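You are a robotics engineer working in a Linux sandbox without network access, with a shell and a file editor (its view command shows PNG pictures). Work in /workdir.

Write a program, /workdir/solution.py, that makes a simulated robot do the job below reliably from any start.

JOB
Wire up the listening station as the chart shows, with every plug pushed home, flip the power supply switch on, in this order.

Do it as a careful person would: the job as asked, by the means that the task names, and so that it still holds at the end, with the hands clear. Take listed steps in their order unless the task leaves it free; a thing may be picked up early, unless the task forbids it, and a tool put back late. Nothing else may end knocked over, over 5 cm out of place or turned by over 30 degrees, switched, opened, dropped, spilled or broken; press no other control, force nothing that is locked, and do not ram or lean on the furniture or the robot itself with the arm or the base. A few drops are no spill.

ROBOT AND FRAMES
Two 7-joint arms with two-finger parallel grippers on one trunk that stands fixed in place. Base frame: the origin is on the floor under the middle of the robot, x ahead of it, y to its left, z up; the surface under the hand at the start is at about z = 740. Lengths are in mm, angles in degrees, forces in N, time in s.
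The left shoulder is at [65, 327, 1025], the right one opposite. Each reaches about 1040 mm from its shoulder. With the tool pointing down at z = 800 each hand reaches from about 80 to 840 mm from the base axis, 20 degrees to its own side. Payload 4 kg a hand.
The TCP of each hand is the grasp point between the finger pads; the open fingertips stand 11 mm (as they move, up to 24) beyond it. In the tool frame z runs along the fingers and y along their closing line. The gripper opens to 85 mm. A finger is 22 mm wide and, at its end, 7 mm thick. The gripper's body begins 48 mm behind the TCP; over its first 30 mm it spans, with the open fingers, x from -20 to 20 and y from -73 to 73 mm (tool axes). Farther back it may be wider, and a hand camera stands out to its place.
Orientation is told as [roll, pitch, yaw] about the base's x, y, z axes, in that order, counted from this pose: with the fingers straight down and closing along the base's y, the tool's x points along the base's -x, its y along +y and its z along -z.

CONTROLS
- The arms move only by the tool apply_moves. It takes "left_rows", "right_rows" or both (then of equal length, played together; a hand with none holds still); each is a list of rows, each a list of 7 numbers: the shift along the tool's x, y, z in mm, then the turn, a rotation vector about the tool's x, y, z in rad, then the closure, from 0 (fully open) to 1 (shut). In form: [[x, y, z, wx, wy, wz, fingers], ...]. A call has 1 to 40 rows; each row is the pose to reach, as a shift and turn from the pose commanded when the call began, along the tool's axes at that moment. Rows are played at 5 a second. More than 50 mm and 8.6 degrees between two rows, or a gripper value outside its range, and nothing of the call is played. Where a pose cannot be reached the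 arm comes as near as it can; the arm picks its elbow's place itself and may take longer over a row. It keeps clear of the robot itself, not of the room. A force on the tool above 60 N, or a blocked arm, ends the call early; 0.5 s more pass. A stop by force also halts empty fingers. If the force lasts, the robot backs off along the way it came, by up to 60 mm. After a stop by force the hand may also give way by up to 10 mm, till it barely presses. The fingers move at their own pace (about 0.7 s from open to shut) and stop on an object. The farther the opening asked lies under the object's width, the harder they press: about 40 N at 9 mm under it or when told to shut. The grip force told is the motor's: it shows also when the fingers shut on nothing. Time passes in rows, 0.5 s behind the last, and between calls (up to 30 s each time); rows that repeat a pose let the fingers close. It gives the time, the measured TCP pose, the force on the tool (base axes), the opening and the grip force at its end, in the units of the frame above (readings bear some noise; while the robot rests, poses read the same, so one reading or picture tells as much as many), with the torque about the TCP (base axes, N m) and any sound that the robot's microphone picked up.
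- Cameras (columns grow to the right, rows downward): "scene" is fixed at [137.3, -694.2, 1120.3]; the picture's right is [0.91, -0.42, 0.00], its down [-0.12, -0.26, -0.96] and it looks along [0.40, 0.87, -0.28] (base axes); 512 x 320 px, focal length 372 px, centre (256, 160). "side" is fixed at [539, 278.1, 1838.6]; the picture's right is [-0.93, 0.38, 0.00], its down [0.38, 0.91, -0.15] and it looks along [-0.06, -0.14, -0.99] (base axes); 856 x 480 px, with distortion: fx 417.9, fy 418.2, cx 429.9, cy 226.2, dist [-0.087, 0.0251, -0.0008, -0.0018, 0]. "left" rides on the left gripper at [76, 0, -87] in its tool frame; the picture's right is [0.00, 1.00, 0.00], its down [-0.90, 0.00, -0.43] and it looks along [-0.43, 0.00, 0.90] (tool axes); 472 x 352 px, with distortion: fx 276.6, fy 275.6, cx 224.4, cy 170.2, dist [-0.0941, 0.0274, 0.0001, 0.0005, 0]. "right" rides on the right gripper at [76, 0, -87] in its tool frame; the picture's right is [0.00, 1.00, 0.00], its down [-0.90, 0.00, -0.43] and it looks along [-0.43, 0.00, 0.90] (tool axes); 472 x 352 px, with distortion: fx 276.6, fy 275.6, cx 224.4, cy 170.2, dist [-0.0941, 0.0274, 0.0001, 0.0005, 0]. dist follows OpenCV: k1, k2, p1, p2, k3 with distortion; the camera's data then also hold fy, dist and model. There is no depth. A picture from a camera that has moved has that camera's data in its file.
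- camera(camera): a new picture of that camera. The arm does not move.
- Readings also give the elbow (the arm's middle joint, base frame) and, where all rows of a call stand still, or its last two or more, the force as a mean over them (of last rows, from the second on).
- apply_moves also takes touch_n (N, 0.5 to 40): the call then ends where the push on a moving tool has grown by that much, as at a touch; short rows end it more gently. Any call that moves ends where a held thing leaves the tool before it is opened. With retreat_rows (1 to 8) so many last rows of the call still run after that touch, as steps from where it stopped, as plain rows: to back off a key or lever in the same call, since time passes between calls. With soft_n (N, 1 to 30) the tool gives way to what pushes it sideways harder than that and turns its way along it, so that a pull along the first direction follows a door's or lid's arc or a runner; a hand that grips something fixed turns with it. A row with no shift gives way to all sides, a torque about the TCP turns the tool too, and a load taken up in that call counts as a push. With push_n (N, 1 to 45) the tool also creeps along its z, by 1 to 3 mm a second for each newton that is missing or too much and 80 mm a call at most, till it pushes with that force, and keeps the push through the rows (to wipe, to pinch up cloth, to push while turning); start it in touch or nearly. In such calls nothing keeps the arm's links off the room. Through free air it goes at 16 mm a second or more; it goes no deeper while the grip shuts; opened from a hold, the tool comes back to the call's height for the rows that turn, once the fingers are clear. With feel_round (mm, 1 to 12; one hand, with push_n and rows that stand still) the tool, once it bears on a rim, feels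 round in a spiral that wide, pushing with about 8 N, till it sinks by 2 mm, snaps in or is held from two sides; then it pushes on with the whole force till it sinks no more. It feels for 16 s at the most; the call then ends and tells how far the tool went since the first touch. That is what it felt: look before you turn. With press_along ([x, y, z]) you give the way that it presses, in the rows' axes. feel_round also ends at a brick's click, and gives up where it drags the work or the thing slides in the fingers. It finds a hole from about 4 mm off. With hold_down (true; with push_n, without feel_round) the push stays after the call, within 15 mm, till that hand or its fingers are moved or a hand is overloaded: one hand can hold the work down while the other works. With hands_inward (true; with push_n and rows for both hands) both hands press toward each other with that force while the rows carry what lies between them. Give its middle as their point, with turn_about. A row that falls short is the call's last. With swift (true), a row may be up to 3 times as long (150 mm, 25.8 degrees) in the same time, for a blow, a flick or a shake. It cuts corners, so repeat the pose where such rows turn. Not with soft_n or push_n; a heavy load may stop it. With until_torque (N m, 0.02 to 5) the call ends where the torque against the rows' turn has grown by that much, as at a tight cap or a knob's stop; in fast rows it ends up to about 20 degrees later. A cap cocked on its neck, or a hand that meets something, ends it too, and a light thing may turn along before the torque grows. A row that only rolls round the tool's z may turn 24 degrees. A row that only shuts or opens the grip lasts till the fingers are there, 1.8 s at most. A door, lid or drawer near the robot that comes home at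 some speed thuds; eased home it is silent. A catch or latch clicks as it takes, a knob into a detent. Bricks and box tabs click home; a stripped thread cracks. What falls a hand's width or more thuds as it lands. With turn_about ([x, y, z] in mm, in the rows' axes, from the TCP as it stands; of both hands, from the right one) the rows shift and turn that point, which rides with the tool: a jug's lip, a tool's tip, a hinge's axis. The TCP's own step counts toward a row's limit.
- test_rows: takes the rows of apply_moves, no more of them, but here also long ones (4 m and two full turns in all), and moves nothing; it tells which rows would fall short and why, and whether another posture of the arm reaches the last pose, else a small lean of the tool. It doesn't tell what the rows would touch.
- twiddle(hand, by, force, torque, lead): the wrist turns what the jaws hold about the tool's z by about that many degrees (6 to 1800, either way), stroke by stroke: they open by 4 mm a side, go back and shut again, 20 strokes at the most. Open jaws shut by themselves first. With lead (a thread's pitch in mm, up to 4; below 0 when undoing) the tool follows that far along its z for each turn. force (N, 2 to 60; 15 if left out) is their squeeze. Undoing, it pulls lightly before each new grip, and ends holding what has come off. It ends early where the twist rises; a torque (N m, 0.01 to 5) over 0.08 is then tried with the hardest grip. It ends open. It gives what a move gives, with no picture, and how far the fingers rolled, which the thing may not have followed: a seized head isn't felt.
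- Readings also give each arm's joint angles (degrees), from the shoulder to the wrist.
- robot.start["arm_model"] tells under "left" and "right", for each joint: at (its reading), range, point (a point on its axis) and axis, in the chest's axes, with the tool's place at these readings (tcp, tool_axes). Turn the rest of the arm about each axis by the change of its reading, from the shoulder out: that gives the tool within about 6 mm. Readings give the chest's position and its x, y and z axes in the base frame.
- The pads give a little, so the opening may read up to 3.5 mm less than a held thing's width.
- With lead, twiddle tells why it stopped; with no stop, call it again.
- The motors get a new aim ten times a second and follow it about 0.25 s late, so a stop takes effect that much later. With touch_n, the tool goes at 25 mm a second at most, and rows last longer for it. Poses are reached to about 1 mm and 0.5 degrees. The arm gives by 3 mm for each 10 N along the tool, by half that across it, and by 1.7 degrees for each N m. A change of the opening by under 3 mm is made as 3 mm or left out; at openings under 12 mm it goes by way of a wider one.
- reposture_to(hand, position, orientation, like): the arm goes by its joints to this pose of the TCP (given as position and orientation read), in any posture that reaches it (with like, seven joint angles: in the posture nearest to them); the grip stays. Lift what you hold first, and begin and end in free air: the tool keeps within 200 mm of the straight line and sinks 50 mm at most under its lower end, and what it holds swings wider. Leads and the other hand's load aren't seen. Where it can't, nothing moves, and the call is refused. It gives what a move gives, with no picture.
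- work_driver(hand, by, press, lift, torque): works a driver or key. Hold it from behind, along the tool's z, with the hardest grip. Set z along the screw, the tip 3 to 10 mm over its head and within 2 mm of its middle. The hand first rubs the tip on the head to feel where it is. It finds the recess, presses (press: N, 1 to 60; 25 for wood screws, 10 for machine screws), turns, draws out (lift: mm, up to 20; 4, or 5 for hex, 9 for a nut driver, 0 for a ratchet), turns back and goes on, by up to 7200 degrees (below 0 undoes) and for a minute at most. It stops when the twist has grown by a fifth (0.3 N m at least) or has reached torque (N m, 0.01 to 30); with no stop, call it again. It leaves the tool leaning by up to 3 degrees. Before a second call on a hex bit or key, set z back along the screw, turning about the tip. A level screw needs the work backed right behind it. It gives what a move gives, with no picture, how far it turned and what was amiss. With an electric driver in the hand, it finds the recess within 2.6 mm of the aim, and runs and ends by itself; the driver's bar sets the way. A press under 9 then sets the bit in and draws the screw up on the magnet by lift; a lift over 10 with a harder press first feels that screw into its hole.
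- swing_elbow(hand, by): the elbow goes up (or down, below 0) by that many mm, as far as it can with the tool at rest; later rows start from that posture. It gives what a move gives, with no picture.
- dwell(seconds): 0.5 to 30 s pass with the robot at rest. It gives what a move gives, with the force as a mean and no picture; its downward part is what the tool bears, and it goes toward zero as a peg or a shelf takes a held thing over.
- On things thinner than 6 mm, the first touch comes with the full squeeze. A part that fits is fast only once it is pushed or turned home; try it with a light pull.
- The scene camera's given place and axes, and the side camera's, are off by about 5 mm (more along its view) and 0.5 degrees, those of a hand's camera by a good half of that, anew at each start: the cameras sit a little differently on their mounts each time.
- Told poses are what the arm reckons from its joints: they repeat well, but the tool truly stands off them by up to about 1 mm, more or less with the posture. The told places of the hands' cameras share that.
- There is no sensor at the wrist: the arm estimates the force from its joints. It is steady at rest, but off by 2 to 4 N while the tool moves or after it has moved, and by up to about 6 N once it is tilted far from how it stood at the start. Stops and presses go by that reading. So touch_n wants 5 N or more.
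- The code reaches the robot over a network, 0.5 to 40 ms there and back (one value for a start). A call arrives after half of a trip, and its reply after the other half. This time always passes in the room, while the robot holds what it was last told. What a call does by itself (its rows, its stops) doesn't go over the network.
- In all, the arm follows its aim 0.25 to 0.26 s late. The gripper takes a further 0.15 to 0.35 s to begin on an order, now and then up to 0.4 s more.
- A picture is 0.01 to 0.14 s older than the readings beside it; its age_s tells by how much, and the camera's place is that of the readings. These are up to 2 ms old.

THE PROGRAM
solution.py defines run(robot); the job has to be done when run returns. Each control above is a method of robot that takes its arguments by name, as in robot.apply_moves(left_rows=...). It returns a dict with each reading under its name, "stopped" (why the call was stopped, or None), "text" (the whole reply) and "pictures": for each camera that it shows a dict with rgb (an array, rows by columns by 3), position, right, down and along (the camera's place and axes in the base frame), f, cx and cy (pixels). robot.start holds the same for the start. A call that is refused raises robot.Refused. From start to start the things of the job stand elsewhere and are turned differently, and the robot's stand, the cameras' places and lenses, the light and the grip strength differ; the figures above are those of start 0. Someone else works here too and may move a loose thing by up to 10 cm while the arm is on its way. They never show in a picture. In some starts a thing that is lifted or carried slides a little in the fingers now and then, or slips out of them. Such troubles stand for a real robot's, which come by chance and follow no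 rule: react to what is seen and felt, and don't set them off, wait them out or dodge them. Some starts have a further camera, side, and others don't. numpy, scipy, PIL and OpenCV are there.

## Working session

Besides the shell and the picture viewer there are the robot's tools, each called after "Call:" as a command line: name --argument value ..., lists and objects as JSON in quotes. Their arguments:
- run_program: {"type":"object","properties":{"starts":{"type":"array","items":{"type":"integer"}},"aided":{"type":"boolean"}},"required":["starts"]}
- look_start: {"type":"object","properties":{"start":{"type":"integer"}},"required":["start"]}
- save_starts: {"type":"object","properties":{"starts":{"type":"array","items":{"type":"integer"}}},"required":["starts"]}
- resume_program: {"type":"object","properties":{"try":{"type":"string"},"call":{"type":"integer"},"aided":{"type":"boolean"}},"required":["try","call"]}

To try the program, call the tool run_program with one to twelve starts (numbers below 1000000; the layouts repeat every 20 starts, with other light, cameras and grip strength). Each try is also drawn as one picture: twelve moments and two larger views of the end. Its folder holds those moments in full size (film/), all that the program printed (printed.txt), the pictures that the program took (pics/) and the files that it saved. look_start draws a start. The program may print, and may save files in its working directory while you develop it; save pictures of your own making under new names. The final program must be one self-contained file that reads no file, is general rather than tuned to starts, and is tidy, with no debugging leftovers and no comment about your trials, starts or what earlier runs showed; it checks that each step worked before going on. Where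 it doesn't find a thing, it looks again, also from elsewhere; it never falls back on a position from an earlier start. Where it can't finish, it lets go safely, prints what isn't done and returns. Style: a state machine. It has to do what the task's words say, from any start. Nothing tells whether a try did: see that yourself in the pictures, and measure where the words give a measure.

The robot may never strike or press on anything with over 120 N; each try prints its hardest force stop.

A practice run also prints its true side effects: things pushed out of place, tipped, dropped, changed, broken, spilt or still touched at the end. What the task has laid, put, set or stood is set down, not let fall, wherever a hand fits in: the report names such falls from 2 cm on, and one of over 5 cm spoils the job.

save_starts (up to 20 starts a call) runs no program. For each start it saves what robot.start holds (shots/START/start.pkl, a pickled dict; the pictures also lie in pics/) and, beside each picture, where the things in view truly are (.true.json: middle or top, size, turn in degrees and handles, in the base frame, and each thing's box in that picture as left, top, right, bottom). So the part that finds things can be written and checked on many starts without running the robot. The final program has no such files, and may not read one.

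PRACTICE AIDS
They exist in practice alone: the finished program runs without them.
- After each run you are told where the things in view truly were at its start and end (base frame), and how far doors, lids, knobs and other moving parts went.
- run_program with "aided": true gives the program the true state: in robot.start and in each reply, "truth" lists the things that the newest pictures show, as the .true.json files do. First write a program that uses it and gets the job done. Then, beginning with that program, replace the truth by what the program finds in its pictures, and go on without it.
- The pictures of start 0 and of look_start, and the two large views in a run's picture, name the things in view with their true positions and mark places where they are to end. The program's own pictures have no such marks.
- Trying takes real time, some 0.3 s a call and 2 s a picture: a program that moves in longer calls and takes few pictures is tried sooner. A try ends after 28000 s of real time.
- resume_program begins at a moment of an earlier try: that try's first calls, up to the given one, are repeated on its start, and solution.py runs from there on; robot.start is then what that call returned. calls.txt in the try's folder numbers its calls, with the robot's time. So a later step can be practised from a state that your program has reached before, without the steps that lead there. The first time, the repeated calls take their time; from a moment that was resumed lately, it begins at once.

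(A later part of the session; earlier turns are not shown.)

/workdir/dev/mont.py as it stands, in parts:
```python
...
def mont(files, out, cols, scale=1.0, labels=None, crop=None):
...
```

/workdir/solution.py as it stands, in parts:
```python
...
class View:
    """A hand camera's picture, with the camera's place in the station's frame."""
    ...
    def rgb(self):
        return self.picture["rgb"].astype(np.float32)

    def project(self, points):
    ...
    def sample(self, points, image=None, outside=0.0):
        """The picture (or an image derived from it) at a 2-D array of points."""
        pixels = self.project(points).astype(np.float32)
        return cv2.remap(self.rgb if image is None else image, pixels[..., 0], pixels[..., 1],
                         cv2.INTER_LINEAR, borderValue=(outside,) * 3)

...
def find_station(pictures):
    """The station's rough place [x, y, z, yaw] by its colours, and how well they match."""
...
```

Call:
run_program --starts '[52003,53006,54010,55011,56014,57015,58016,59019]' --aided false

```text
start 52003: the program ran to its end; ended at 756 s after 566 calls; force stops 0; side effects: none; picture: runs/034_start52003/film.png
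truly, at the start (base frame, mm): yellow lead middle [502.0, 107.0, 742.0]; yellow plug middle [614.0, 154.0, 746.0], turned -98.0 degrees; yellow plug middle [604.0, 87.0, 746.0], turned -98.0 degrees; red lead middle [516.0, -282.0, 742.0]; red plug middle [631.0, -289.0, 746.0], turned -110.0 degrees; red plug middle [608.0, -353.0, 746.0], turned -110.0 degrees; grey lead middle [430.0, 247.0, 742.0]; grey plug middle [545.0, 249.0, 745.0], turned -106.0 degrees; grey plug middle [526.0, 184.0, 745.0], turned -106.0 degrees; blue lead middle [503.0, -449.0, 743.0]; blue plug middle [607.0, -394.0, 746.0], turned -79.0 degrees; blue plug middle [620.0, -461.0, 746.0], turned -79.0 degrees; white lead middle [495.0, -56.0, 742.0]; white plug middle [611.0, -75.0, 745.0], turned -116.0 degrees; white plug middle [582.0, -136.0, 745.0], turned -116.0 degrees; power supply switch middle [722.0, 235.0, 804.0], turned to -12.0 degrees (shut -12.0, open 12.0)
truly, at the end (base frame, mm): yellow lead middle [560.0, 166.0, 752.0]; yellow plug middle [666.0, 261.0, 770.0], turned -90.0 degrees; yellow plug middle [666.0, 106.0, 770.0], turned -90.0 degrees; red lead middle [566.0, 85.0, 754.0]; red plug middle [666.0, 209.0, 770.0], turned -89.0 degrees; red plug middle [666.0, -34.0, 770.0], turned -91.0 degrees; grey lead middle [556.0, -15.0, 754.0]; grey plug middle [665.0, 50.0, 770.0], turned -90.0 degrees; grey plug middle [665.0, -76.0, 770.0], turned -91.0 degrees; blue lead middle [557.0, -204.0, 753.0]; blue plug middle [667.0, -120.0, 770.0], turned -90.0 degrees; blue plug middle [667.0, -280.0, 770.0], turned -90.0 degrees; white lead middle [564.0, -314.0, 752.0]; white plug middle [668.0, -202.0, 770.0], turned -90.0 degrees; white plug middle [668.0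, -430.0, 770.0], turned -90.0 degrees; power supply switch middle [724.0, 235.0, 804.0], turned to 12.0 degrees (shut -12.0, open 12.0)
truly, parts that move: power supply switch turns from -12 (shut) to 12 (open) degrees: -12 at the start, -12 to 12 on the way, 12 at the end
Wired up and switched on.

start 53006: the program ran to its end; ended at 724 s after 539 calls; force stops 0; side effects: none; picture: runs/034_start53006/film.png
truly, at the start (base frame, mm): yellow lead middle [492.0, 121.0, 746.0]; yellow plug middle [608.0, 158.0, 746.0], turned -98.0 degrees; yellow plug middle [599.0, 91.0, 746.0], turned -98.0 degrees; red lead middle [387.0, -231.0, 740.0]; red plug middle [501.0, -222.0, 746.0], turned -103.0 degrees; red plug middle [487.0, -289.0, 746.0], turned -103.0 degrees; grey lead middle [423.0, 165.0, 742.0]; grey plug middle [500.0, 250.0, 745.0], turned -59.0 degrees; grey plug middle [535.0, 192.0, 745.0], turned -59.0 degrees; blue lead middle [402.0, -399.0, 742.0]; blue plug middle [517.0, -383.0, 746.0], turned -99.0 degrees; blue plug middle [507.0, -450.0, 746.0], turned -99.0 degrees; white lead middle [493.0, 15.0, 742.0]; white plug middle [603.0, -24.0, 745.0], turned -126.0 degrees; white plug middle [563.0, -79.0, 745.0], turned -126.0 degrees; power supply switch middle [722.0, 235.0, 804.0], turned to -12.0 degrees (shut -12.0, open 12.0)
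truly, at the end (base frame, mm): yellow lead middle [555.0, 177.0, 755.0]; yellow plug middle [666.0, 261.0, 770.0], turned -90.0 degrees; yellow plug middle [666.0, 106.0, 770.0], turned -90.0 degrees; red lead middle [566.0, 88.0, 755.0]; red plug middle [666.0, 209.0, 770.0], turned -89.0 degrees; red plug middle [666.0, -34.0, 770.0], turned -90.0 degrees; grey lead middle [556.0, -7.0, 753.0]; grey plug middle [665.0, 50.0, 770.0], turned -90.0 degrees; grey plug middle [665.0, -76.0, 770.0], turned -90.0 degrees; blue lead middle [557.0, -197.0, 752.0]; blue plug middle [667.0, -120.0, 770.0], turned -90.0 degrees; blue plug middle [667.0, -280.0, 770.0], turned -90.0 degrees; white lead middle [564.0, -317.0, 753.0]; white plug middle [668.0, -202.0, 770.0], turned -90.0 degrees; white plug middle [668.0, -430.0, 770.0], turned -90.0 degrees; power supply switch middle [723.0, 235.0, 804.0], turned to 12.0 degrees (shut -12.0, open 12.0)
truly, parts that move: power supply switch turns from -12 (shut) to 12 (open) degrees: -12 at the start, -12 to 12 on the way, 12 at the end
Wired up and switched on.

start 54010: the program ran to its end; ended at 806 s after 592 calls; force stops 0; side effects: none; picture: runs/034_start54010/film.png
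truly, at the start (base frame, mm): yellow lead middle [369.0, 187.0, 744.0]; yellow plug middle [464.0, 253.0, 746.0], turned -72.0 degrees; yellow plug middle [484.0, 188.0, 746.0], turned -73.0 degrees; red lead middle [381.0, -159.0, 742.0]; red plug middle [496.0, -169.0, 746.0], turned -112.0 degrees; red plug middle [470.0, -232.0, 746.0], turned -112.0 degrees; grey lead middle [341.0, 298.0, 743.0]; grey plug middle [433.0, 368.0, 745.0], turned -70.0 degrees; grey plug middle [456.0, 304.0, 746.0], turned -70.0 degrees; blue lead middle [413.0, -344.0, 743.0]; blue plug middle [529.0, -332.0, 746.0], turned -101.0 degrees; blue plug middle [517.0, -398.0, 746.0], turned -101.0 degrees; white lead middle [372.0, -10.0, 742.0]; white plug middle [469.0, 56.0, 745.0], turned -73.0 degrees; white plug middle [489.0, -9.0, 745.0], turned -73.0 degrees; power supply switch middle [622.0, 335.0, 804.0], turned to -12.0 degrees (shut -12.0, open 12.0)
truly, at the end (base frame, mm): yellow lead middle [457.0, 288.0, 754.0]; yellow plug middle [565.0, 361.0, 770.0], turned -90.0 degrees; yellow plug middle [565.0, 206.0, 770.0], turned -90.0 degrees; red lead middle [466.0, 187.0, 755.0]; red plug middle [565.0, 309.0, 770.0], turned -89.0 degrees; red plug middle [566.0, 67.0, 770.0], turned -91.0 degrees; grey lead middle [456.0, 93.0, 752.0]; grey plug middle [565.0, 150.0, 770.0], turned -89.0 degrees; grey plug middle [565.0, 24.0, 770.0], turned -90.0 degrees; blue lead middle [457.0, -97.0, 752.0]; blue plug middle [567.0, -20.0, 770.0], turned -89.0 degrees; blue plug middle [568.0, -180.0, 770.0], turned -90.0 degrees; white lead middle [464.0, -216.0, 753.0]; white plug middle [568.0, -102.0, 770.0], turned -90.0 degrees; white plug middle [568.0, -330.0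, 770.0], turned -90.0 degrees; power supply switch middle [623.0, 335.0, 804.0], turned to 12.0 degrees (shut -12.0, open 12.0)
truly, parts that move: power supply switch turns from -12 (shut) to 12 (open) degrees: -12 at the start, -12 to 12 on the way, 12 at the end
Wired up and switched on.

start 55011: the program ran to its end; ended at 610 s after 476 calls; force stops 0; side effects: none; picture: runs/034_start55011/film.png
truly, at the start (base frame, mm): yellow lead middle [437.0, 147.0, 742.0]; yellow plug middle [550.0, 127.0, 746.0], turned -117.0 degrees; yellow plug middle [519.0, 67.0, 746.0], turned -117.0 degrees; red lead middle [445.0, -130.0, 742.0]; red plug middle [558.0, -108.0, 746.0], turned -96.0 degrees; red plug middle [551.0, -176.0, 746.0], turned -96.0 degrees; grey lead middle [469.0, 294.0, 742.0]; grey plug middle [582.0, 273.0, 745.0], turned -118.0 degrees; grey plug middle [551.0, 212.0, 745.0], turned -118.0 degrees; blue lead middle [456.0, -472.0, 743.0]; blue plug middle [549.0, -401.0, 746.0], turned -70.0 degrees; blue plug middle [573.0, -465.0, 746.0], turned -70.0 degrees; white lead middle [344.0, -24.0, 741.0]; white plug middle [441.0, 42.0, 745.0], turned -73.0 degrees; white plug middle [461.0, -23.0, 745.0], turned -73.0 degrees; power supply switch middle [672.0, 235.0, 804.0], turned to -12.0 degrees (shut -12.0, open 12.0)
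truly, at the end (base frame, mm): yellow lead middle [508.0, 187.0, 752.0]; yellow plug middle [616.0, 261.0, 770.0], turned -89.0 degrees; yellow plug middle [616.0, 106.0, 770.0], turned -90.0 degrees; red lead middle [516.0, 86.0, 754.0]; red plug middle [616.0, 209.0, 770.0], turned -89.0 degrees; red plug middle [616.0, -34.0, 770.0], turned -91.0 degrees; grey lead middle [506.0, -14.0, 754.0]; grey plug middle [615.0, 50.0, 770.0], turned -90.0 degrees; grey plug middle [615.0, -76.0, 770.0], turned -90.0 degrees; blue lead middle [508.0, -206.0, 752.0]; blue plug middle [617.0, -120.0, 770.0], turned -89.0 degrees; blue plug middle [617.0, -280.0, 770.0], turned -90.0 degrees; white lead middle [514.0, -317.0, 754.0]; white plug middle [618.0, -202.0, 770.0], turned -90.0 degrees; white plug middle [618.0, -430.0, 770.0], turned -90.0 degrees; power supply switch middle [674.0, 235.0, 804.0], turned to 12.0 degrees (shut -12.0, open 12.0)
truly, parts that move: power supply switch turns from -12 (shut) to 12 (open) degrees: -12 at the start, -12 to 12 on the way, 12 at the end
Wired up and switched on.

start 56014: the program ran to its end; ended at 697 s after 519 calls; force stops 0; side effects: none; picture: runs/034_start56014/film.png
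truly, at the start (base frame, mm): yellow lead middle [436.0, 284.0, 747.0]; yellow plug middle [551.0, 265.0, 746.0], turned -116.0 degrees; yellow plug middle [522.0, 204.0, 746.0], turned -116.0 degrees; red lead middle [467.0, -79.0, 742.0]; red plug middle [580.0, -55.0, 746.0], turned -95.0 degrees; red plug middle [574.0, -123.0, 746.0], turned -95.0 degrees; grey lead middle [382.0, 379.0, 742.0]; grey plug middle [497.0, 380.0, 745.0], turned -106.0 degrees; grey plug middle [478.0, 315.0, 745.0], turned -106.0 degrees; blue lead middle [379.0, -299.0, 743.0]; blue plug middle [469.0, -223.0, 746.0], turned -67.0 degrees; blue plug middle [495.0, -286.0, 746.0], turned -67.0 degrees; white lead middle [439.0, 93.0, 742.0]; white plug middle [555.0, 110.0, 745.0], turned -98.0 degrees; white plug middle [545.0, 43.0, 745.0], turned -98.0 degrees; power supply switch middle [672.0, 385.0, 804.0], turned to -12.0 degrees (shut -12.0, open 12.0)
truly, at the end (base frame, mm): yellow lead middle [505.0, 338.0, 757.0]; yellow plug middle [616.0, 411.0, 770.0], turned -90.0 degrees; yellow plug middle [615.0, 256.0, 771.0], turned -90.0 degrees; red lead middle [516.0, 238.0, 754.0]; red plug middle [616.0, 359.0, 770.0], turned -90.0 degrees; red plug middle [616.0, 116.0, 770.0], turned -90.0 degrees; grey lead middle [506.0, 134.0, 752.0]; grey plug middle [615.0, 200.0, 770.0], turned -90.0 degrees; grey plug middle [615.0, 74.0, 770.0], turned -90.0 degrees; blue lead middle [507.0, -54.0, 753.0]; blue plug middle [617.0, 30.0, 770.0], turned -90.0 degrees; blue plug middle [617.0, -130.0, 770.0], turned -90.0 degrees; white lead middle [514.0, -165.0, 752.0]; white plug middle [618.0, -52.0, 770.0], turned -89.0 degrees; white plug middle [618.0, -280.0,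 770.0], turned -90.0 degrees; power supply switch middle [674.0, 385.0, 804.0], turned to 12.0 degrees (shut -12.0, open 12.0)
truly, parts that move: power supply switch turns from -12 (shut) to 12 (open) degrees: -12 at the start, -12 to 12 on the way, 12 at the end
Wired up and switched on.

start 57015: the program ran to its end; ended at 691 s after 518 calls; force stops 0; side effects: none; picture: runs/034_start57015/film.png
truly, at the start (base frame, mm): yellow lead middle [301.0, 73.0, 742.0]; yellow plug middle [388.0, 144.0, 746.0], turned -66.0 degrees; yellow plug middle [416.0, 89.0, 746.0], turned -67.0 degrees; red lead middle [272.0, -198.0, 742.0]; red plug middle [387.0, -209.0, 746.0], turned -113.0 degrees; red plug middle [361.0, -272.0, 746.0], turned -113.0 degrees; grey lead middle [297.0, 252.0, 742.0]; grey plug middle [393.0, 316.0, 745.0], turned -73.0 degrees; grey plug middle [412.0, 251.0, 745.0], turned -73.0 degrees; blue lead middle [260.0, -469.0, 743.0]; blue plug middle [342.0, -385.0, 746.0], turned -61.0 degrees; blue plug middle [374.0, -445.0, 746.0], turned -61.0 degrees; white lead middle [259.0, -59.0, 742.0]; white plug middle [371.0, -20.0, 745.0], turned -82.0 degrees; white plug middle [373.0, -87.0, 745.0], turned -90.0 degrees; power supply switch middle [522.0, 235.0, 804.0], turned to -12.0 degrees (shut -12.0, open 12.0)
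truly, at the end (base frame, mm): yellow lead middle [357.0, 187.0, 752.0]; yellow plug middle [465.0, 261.0, 770.0], turned -90.0 degrees; yellow plug middle [466.0, 106.0, 770.0], turned -90.0 degrees; red lead middle [367.0, 87.0, 754.0]; red plug middle [466.0, 209.0, 770.0], turned -90.0 degrees; red plug middle [466.0, -34.0, 770.0], turned -91.0 degrees; grey lead middle [355.0, -14.0, 753.0]; grey plug middle [465.0, 50.0, 770.0], turned -90.0 degrees; grey plug middle [465.0, -76.0, 769.0], turned -90.0 degrees; blue lead middle [357.0, -205.0, 753.0]; blue plug middle [467.0, -120.0, 770.0], turned -90.0 degrees; blue plug middle [467.0, -280.0, 770.0], turned -91.0 degrees; white lead middle [364.0, -314.0, 752.0]; white plug middle [468.0, -202.0, 770.0], turned -89.0 degrees; white plug middle [468.0, -430.0, 770.0], turned -91.0 degrees; power supply switch middle [523.0, 235.0, 804.0], turned to 12.0 degrees (shut -12.0, open 12.0)
truly, parts that move: power supply switch turns from -12 (shut) to 12 (open) degrees: -12 at the start, -12 to 12 on the way, 12 at the end
Wired up and switched on.

start 58016: the program ran to its end; ended at 726 s after 549 calls; force stops 0; side effects: none; picture: runs/034_start58016/film.png
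truly, at the start (base frame, mm): yellow lead middle [331.0, 174.0, 742.0]; yellow plug middle [417.0, 251.0, 746.0], turned -64.0 degrees; yellow plug middle [446.0, 189.0, 746.0], turned -65.0 degrees; red lead middle [320.0, -146.0, 742.0]; red plug middle [435.0, -147.0, 746.0], turned -108.0 degrees; red plug middle [415.0, -212.0, 746.0], turned -108.0 degrees; grey lead middle [320.0, 378.0, 742.0]; grey plug middle [435.0, 384.0, 745.0], turned -104.0 degrees; grey plug middle [418.0, 318.0, 745.0], turned -104.0 degrees; blue lead middle [365.0, -339.0, 743.0]; blue plug middle [475.0, -301.0, 746.0], turned -88.0 degrees; blue plug middle [478.0, -369.0, 746.0], turned -88.0 degrees; white lead middle [356.0, 60.0, 744.0]; white plug middle [467.0, 88.0, 745.0], turned -95.0 degrees; white plug middle [469.0, 18.0, 745.0], turned -89.0 degrees; power supply switch middle [572.0, 335.0, 804.0], turned to -12.0 degrees (shut -12.0, open 12.0)
truly, at the end (base frame, mm): yellow lead middle [407.0, 287.0, 752.0]; yellow plug middle [515.0, 361.0, 770.0], turned -89.0 degrees; yellow plug middle [516.0, 206.0, 770.0], turned -91.0 degrees; red lead middle [417.0, 188.0, 754.0]; red plug middle [515.0, 309.0, 770.0], turned -89.0 degrees; red plug middle [516.0, 66.0, 770.0], turned -91.0 degrees; grey lead middle [406.0, 86.0, 753.0]; grey plug middle [515.0, 150.0, 770.0], turned -90.0 degrees; grey plug middle [515.0, 24.0, 770.0], turned -90.0 degrees; blue lead middle [407.0, -104.0, 753.0]; blue plug middle [517.0, -20.0, 770.0], turned -90.0 degrees; blue plug middle [517.0, -180.0, 770.0], turned -90.0 degrees; white lead middle [414.0, -214.0, 752.0]; white plug middle [518.0, -102.0, 770.0], turned -90.0 degrees; white plug middle [518.0, -330.0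, 770.0], turned -90.0 degrees; power supply switch middle [573.0, 335.0, 804.0], turned to 12.0 degrees (shut -12.0, open 12.0)
truly, parts that move: power supply switch turns from -12 (shut) to 12 (open) degrees: -12 at the start, -12 to 12 on the way, 12 at the end
Wired up and switched on.

start 59019: the program ran to its end; ended at 727 s after 542 calls; force stops 0; side effects: none; picture: runs/034_start59019/film.png
truly, at the start (base frame, mm): yellow lead middle [443.0, 52.0, 742.0]; yellow plug middle [535.0, 106.0, 746.0], turned -66.0 degrees; yellow plug middle [563.0, 44.0, 746.0], turned -66.0 degrees; red lead middle [357.0, -231.0, 742.0]; red plug middle [473.0, -227.0, 746.0], turned -105.0 degrees; red plug middle [455.0, -292.0, 746.0], turned -105.0 degrees; grey lead middle [366.0, 230.0, 742.0]; grey plug middle [481.0, 243.0, 745.0], turned -101.0 degrees; grey plug middle [468.0, 176.0, 745.0], turned -101.0 degrees; blue lead middle [421.0, -497.0, 743.0]; blue plug middle [519.0, -433.0, 746.0], turned -74.0 degrees; blue plug middle [538.0, -498.0, 746.0], turned -74.0 degrees; white lead middle [383.0, -71.0, 742.0]; white plug middle [492.0, -28.0, 745.0], turned -85.0 degrees; white plug middle [498.0, -96.0, 745.0], turned -85.0 degrees; power supply switch middle [672.0, 235.0, 804.0], turned to -12.0 degrees (shut -12.0, open 12.0)
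truly, at the end (base frame, mm): yellow lead middle [510.0, 201.0, 752.0]; yellow plug middle [616.0, 261.0, 770.0], turned -90.0 degrees; yellow plug middle [616.0, 106.0, 770.0], turned -90.0 degrees; red lead middle [516.0, 87.0, 754.0]; red plug middle [616.0, 209.0, 770.0], turned -89.0 degrees; red plug middle [615.0, -33.0, 770.0], turned -91.0 degrees; grey lead middle [506.0, -15.0, 753.0]; grey plug middle [615.0, 50.0, 770.0], turned -90.0 degrees; grey plug middle [615.0, -76.0, 769.0], turned -90.0 degrees; blue lead middle [507.0, -204.0, 753.0]; blue plug middle [617.0, -120.0, 770.0], turned -90.0 degrees; blue plug middle [618.0, -280.0, 770.0], turned -90.0 degrees; white lead middle [514.0, -315.0, 752.0]; white plug middle [618.0, -202.0, 770.0], turned -90.0 degrees; white plug middle [618.0, -430.0, 770.0], turned -90.0 degrees; power supply switch middle [673.0, 235.0, 804.0], turned to 12.0 degrees (shut -12.0, open 12.0)
truly, parts that move: power supply switch turns from -12 (shut) to 12 (open) degrees: -12 at the start, -12 to 12 on the way, 12 at the end
Wired up and switched on.
```

```bash
cd /workdir; ls runs/033_start40000 runs/033_start40000/pics | head -30; cat runs/033_start40000/printed.txt | cut -c1-200; cat dev/mont.py
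```

```text
runs/033_start40000:
calls.txt
film
film.png
pics
printed.txt
solution.py

runs/033_start40000/pics:
000_left.json
000_left.png
000_right.json
000_right.png
000_scene.json
000_scene.png
000_side.json
000_side.png
006_left.json
006_left.png
007_right.json
007_right.png
009_left.json
009_left.png
010_right.json
010_right.png
013_left.json
013_left.png
014_right.json
014_right.png
016_left.json
Wired up and switched on.
import sys, os
from PIL import Image, ImageDraw
def mont(files, out, cols, scale=1.0, labels=None, crop=None):
    ims=[]
    for i,f in enumerate(files):
        im = Image.open(f).convert('RGB') if isinstance(f,str) else Image.fromarray(f)
        if crop: im=im.crop(crop)
        if scale!=1: im=im.resize((int(im.width*scale),int(im.height*scale)),Image.LANCZOS)
        d=ImageDraw.Draw(im); d.text((3,3),str(labels[i]) if labels else (f[-28:] if isinstance(f,str) else str(i)),fill=(255,255,0))
        ims.append(im)
    w=max(i.width for i in ims); h=max(i.height for i in ims)
    rows=(len(ims)+cols-1)//cols
    M=Image.new('RGB',(w*cols,h*rows))
    for i,im in enumerate(ims): M.paste(im,((i%cols)*w,(i//cols)*h))
    M.save(out)
if __name__=='__main__':
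    mont(sys.argv[4:],sys.argv[1],int(sys.argv[2]),float(sys.argv[3]))
```

```bash
cd /workdir; cat > dev/t27.py <<'E'
import sys,glob,json; sys.path[:0]=['/workdir','/workdir/dev']
import numpy as np, solution as S
from PIL import Image
from mont import mont
def load(f):
    j=json.load(open(f[:-4]+'.json')); p={k:(np.array(v) if isinstance(v,list) else v) for k,v in j.items()}
    p['rgb']=np.array(Image.open(f).convert('RGB')); return p
ims=[];lab=[]
for d in sorted(glob.glob('runs/033_*')+glob.glob('runs/034_*')):
    F={h:sorted(glob.glob(f'{d}/pics/*_{h}.png'),key=lambda f:int(f.split('/')[-1].split('_')[0])) for h in('left','right')}
    st,_=S.find_station([load(F[h][1]) for h in F])
    # the chart leans back behind the devices
    u,v=np.meshgrid(np.linspace(-40,-620,380),np.linspace(400,60,230))
    P=np.stack([150+0.42*v,u,0.9*v],-1)
    best=None
    for f in F['left'][:2]+F['right'][:2]+[f'{d}/pics/000_scene.png']:
        V=S.View(load(f),np.zeros(6),st); px=V.project(P); h,w=V.rgb.shape[:2]
        cover=((px[...,0]>0)&(px[...,0]<w)&(px[...,1]>0)&(px[...,1]<h)).mean()
        area=np.ptp(px[...,0])*np.ptp(px[...,1])
        if best is None or cover**6*area>best[0]: best=(cover**6*area,V,f)
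    ims.append(best[1].sample(P).clip(0,255).astype(np.uint8)); lab.append(d[9:])
mont(ims,'dev/m.png',5,1,labels=lab)
E
python3 dev/t27.py; for d in runs/033_* runs/034_*; do cmp -s solution.py $d/solution.py || echo differs $d; done; tail -qn1 runs/033_*/printed.txt runs/034_*/printed.txt | sort | uniq -c; sed -n 40,44p runs/033_start49008/calls.txt | cut -c1-200; grep -ihoE 'left the tool|blocked|thud|pop' runs/03[34]_*/calls.txt | sort | uniq -c
```

```text
     20 Wired up and switched on.
40 66.0 s camera
41 66.1 s camera
42 70.9 s apply_moves
43 71.0 s camera
44 71.2 s test_rows
```

View /workdir/dev/m.png

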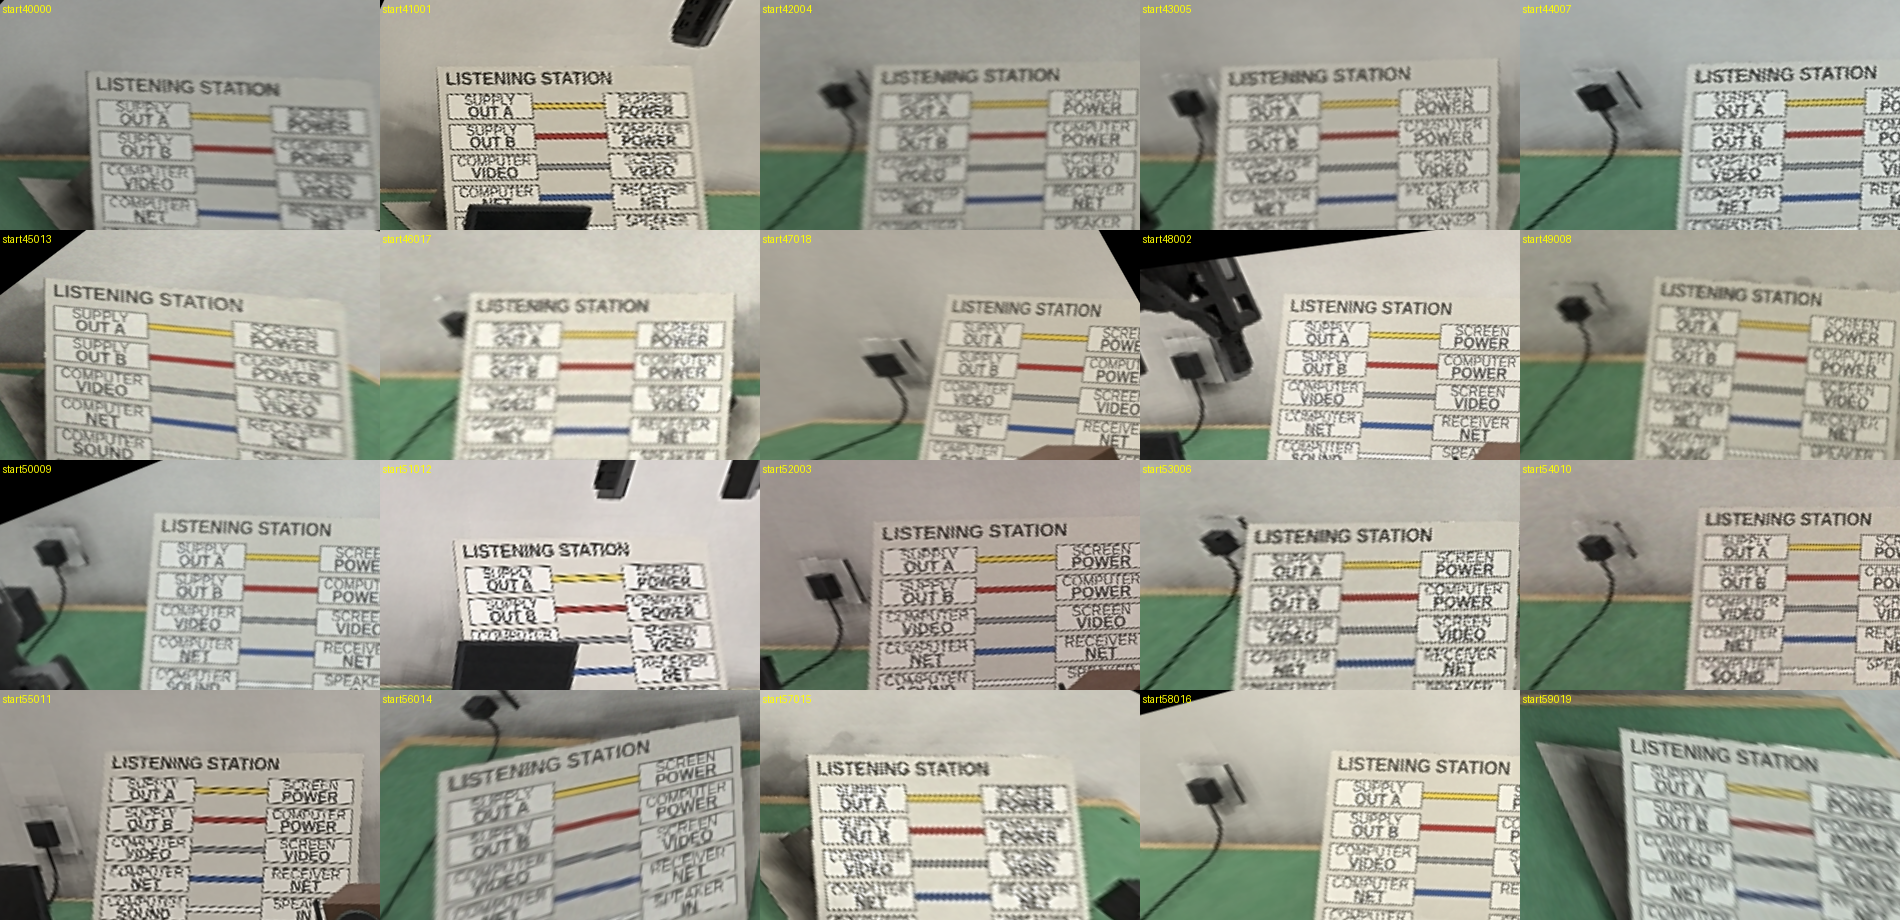

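View /workdir/runs/033_start49008/film.png

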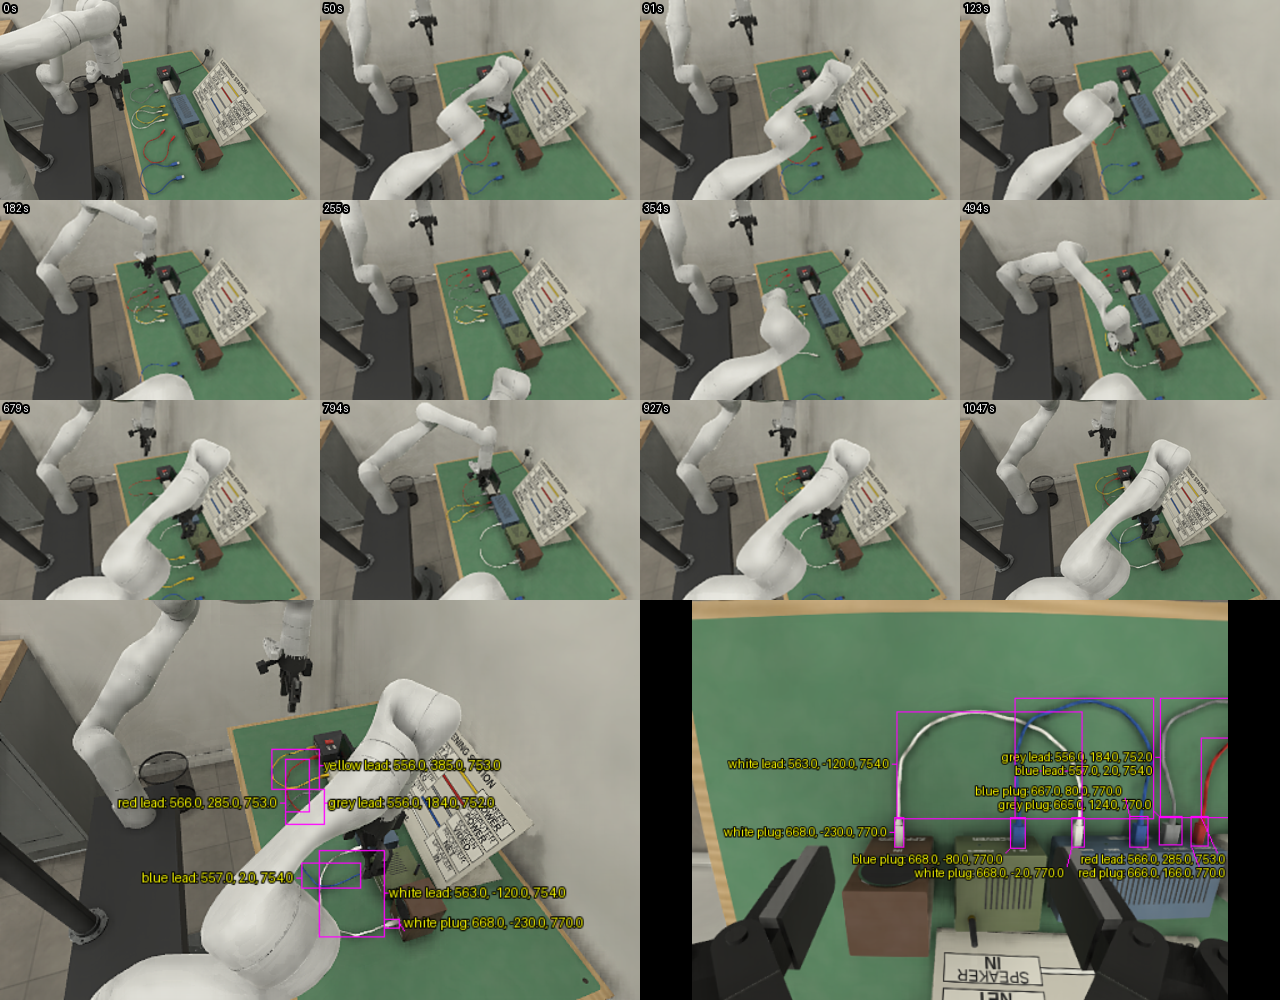

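```bash
cd /workdir; cat > dev/t28.py <<'E'
import sys,glob,json; sys.path[:0]=['/workdir','/workdir/dev']
import numpy as np, solution as S
from PIL import Image
from mont import mont
def load(f):
    j=json.load(open(f[:-4]+'.json')); p={k:(np.array(v) if isinstance(v,list) else v) for k,v in j.items()}
    p['rgb']=np.array(Image.open(f).convert('RGB')); return p
ims=[];lab=[]
for d in sorted(glob.glob('runs/033_*')+glob.glob('runs/034_*')):
    F={h:sorted(glob.glob(f'{d}/pics/*_{h}.png'),key=lambda f:int(f.split('/')[-1].split('_')[0])) for h in('left','right')}
    st,_=S.find_station([load(F[h][1]) for h in F])
    u,v=np.meshgrid(np.linspace(-120,-700,380),np.linspace(200,-20,170))
    P=np.stack([150+0.42*v,u,0.9*v],-1)
    V=S.View(load(F['right'][1]),np.zeros(6),st)
    ims.append(V.sample(P).clip(0,255).astype(np.uint8)); lab.append(d[9:])
mont(ims,'dev/m.png',5,1,labels=lab)
E
python3 dev/t28.py; cmp solution.py runs/034_start59019/solution.py && echo 'solution.py is the tested file'
```

```text
solution.py is the tested file
```

View /workdir/dev/m.png

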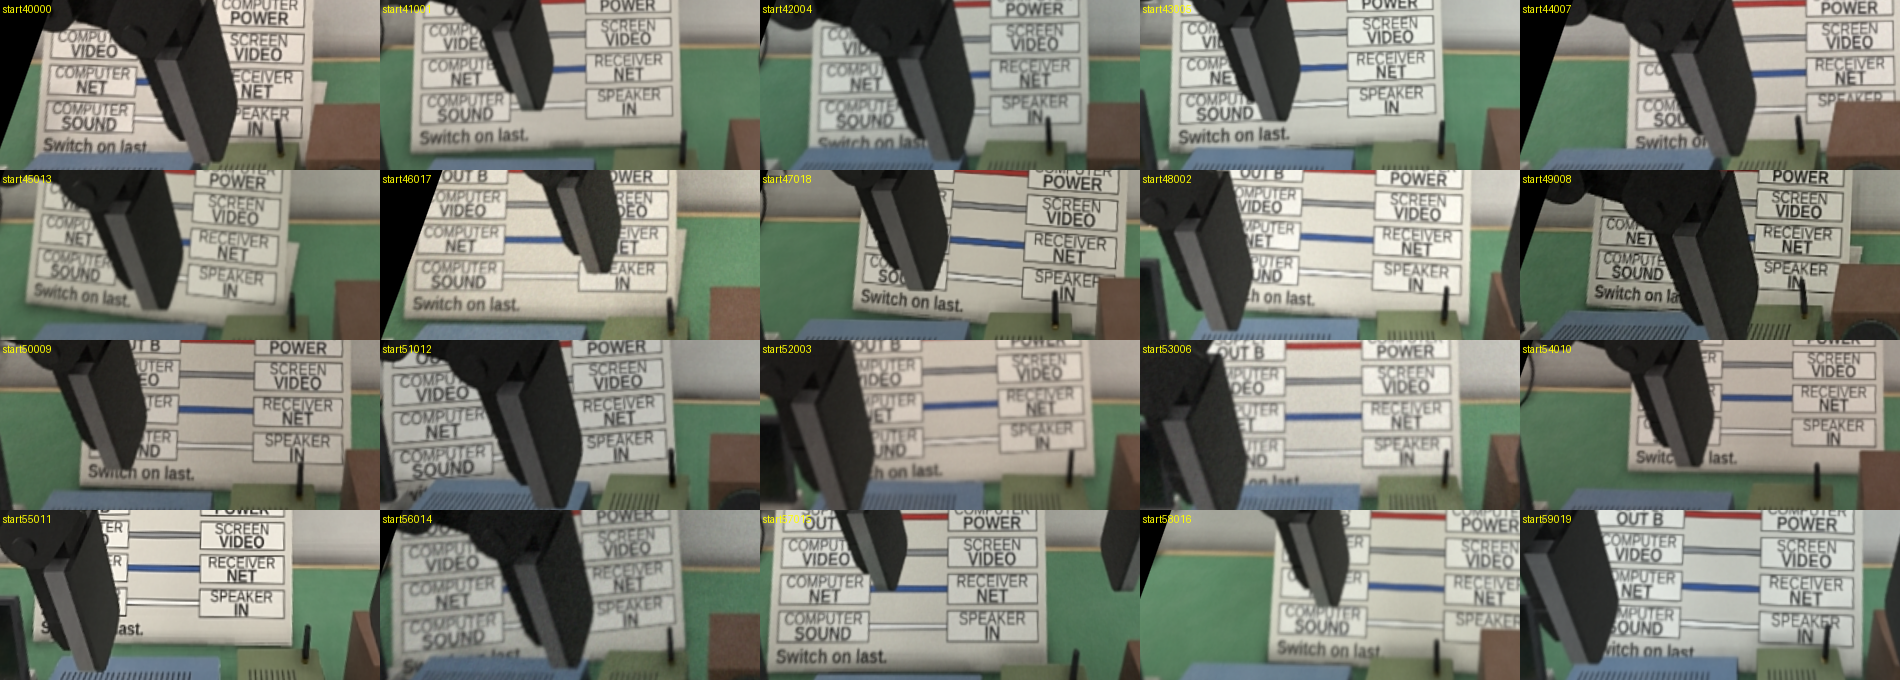

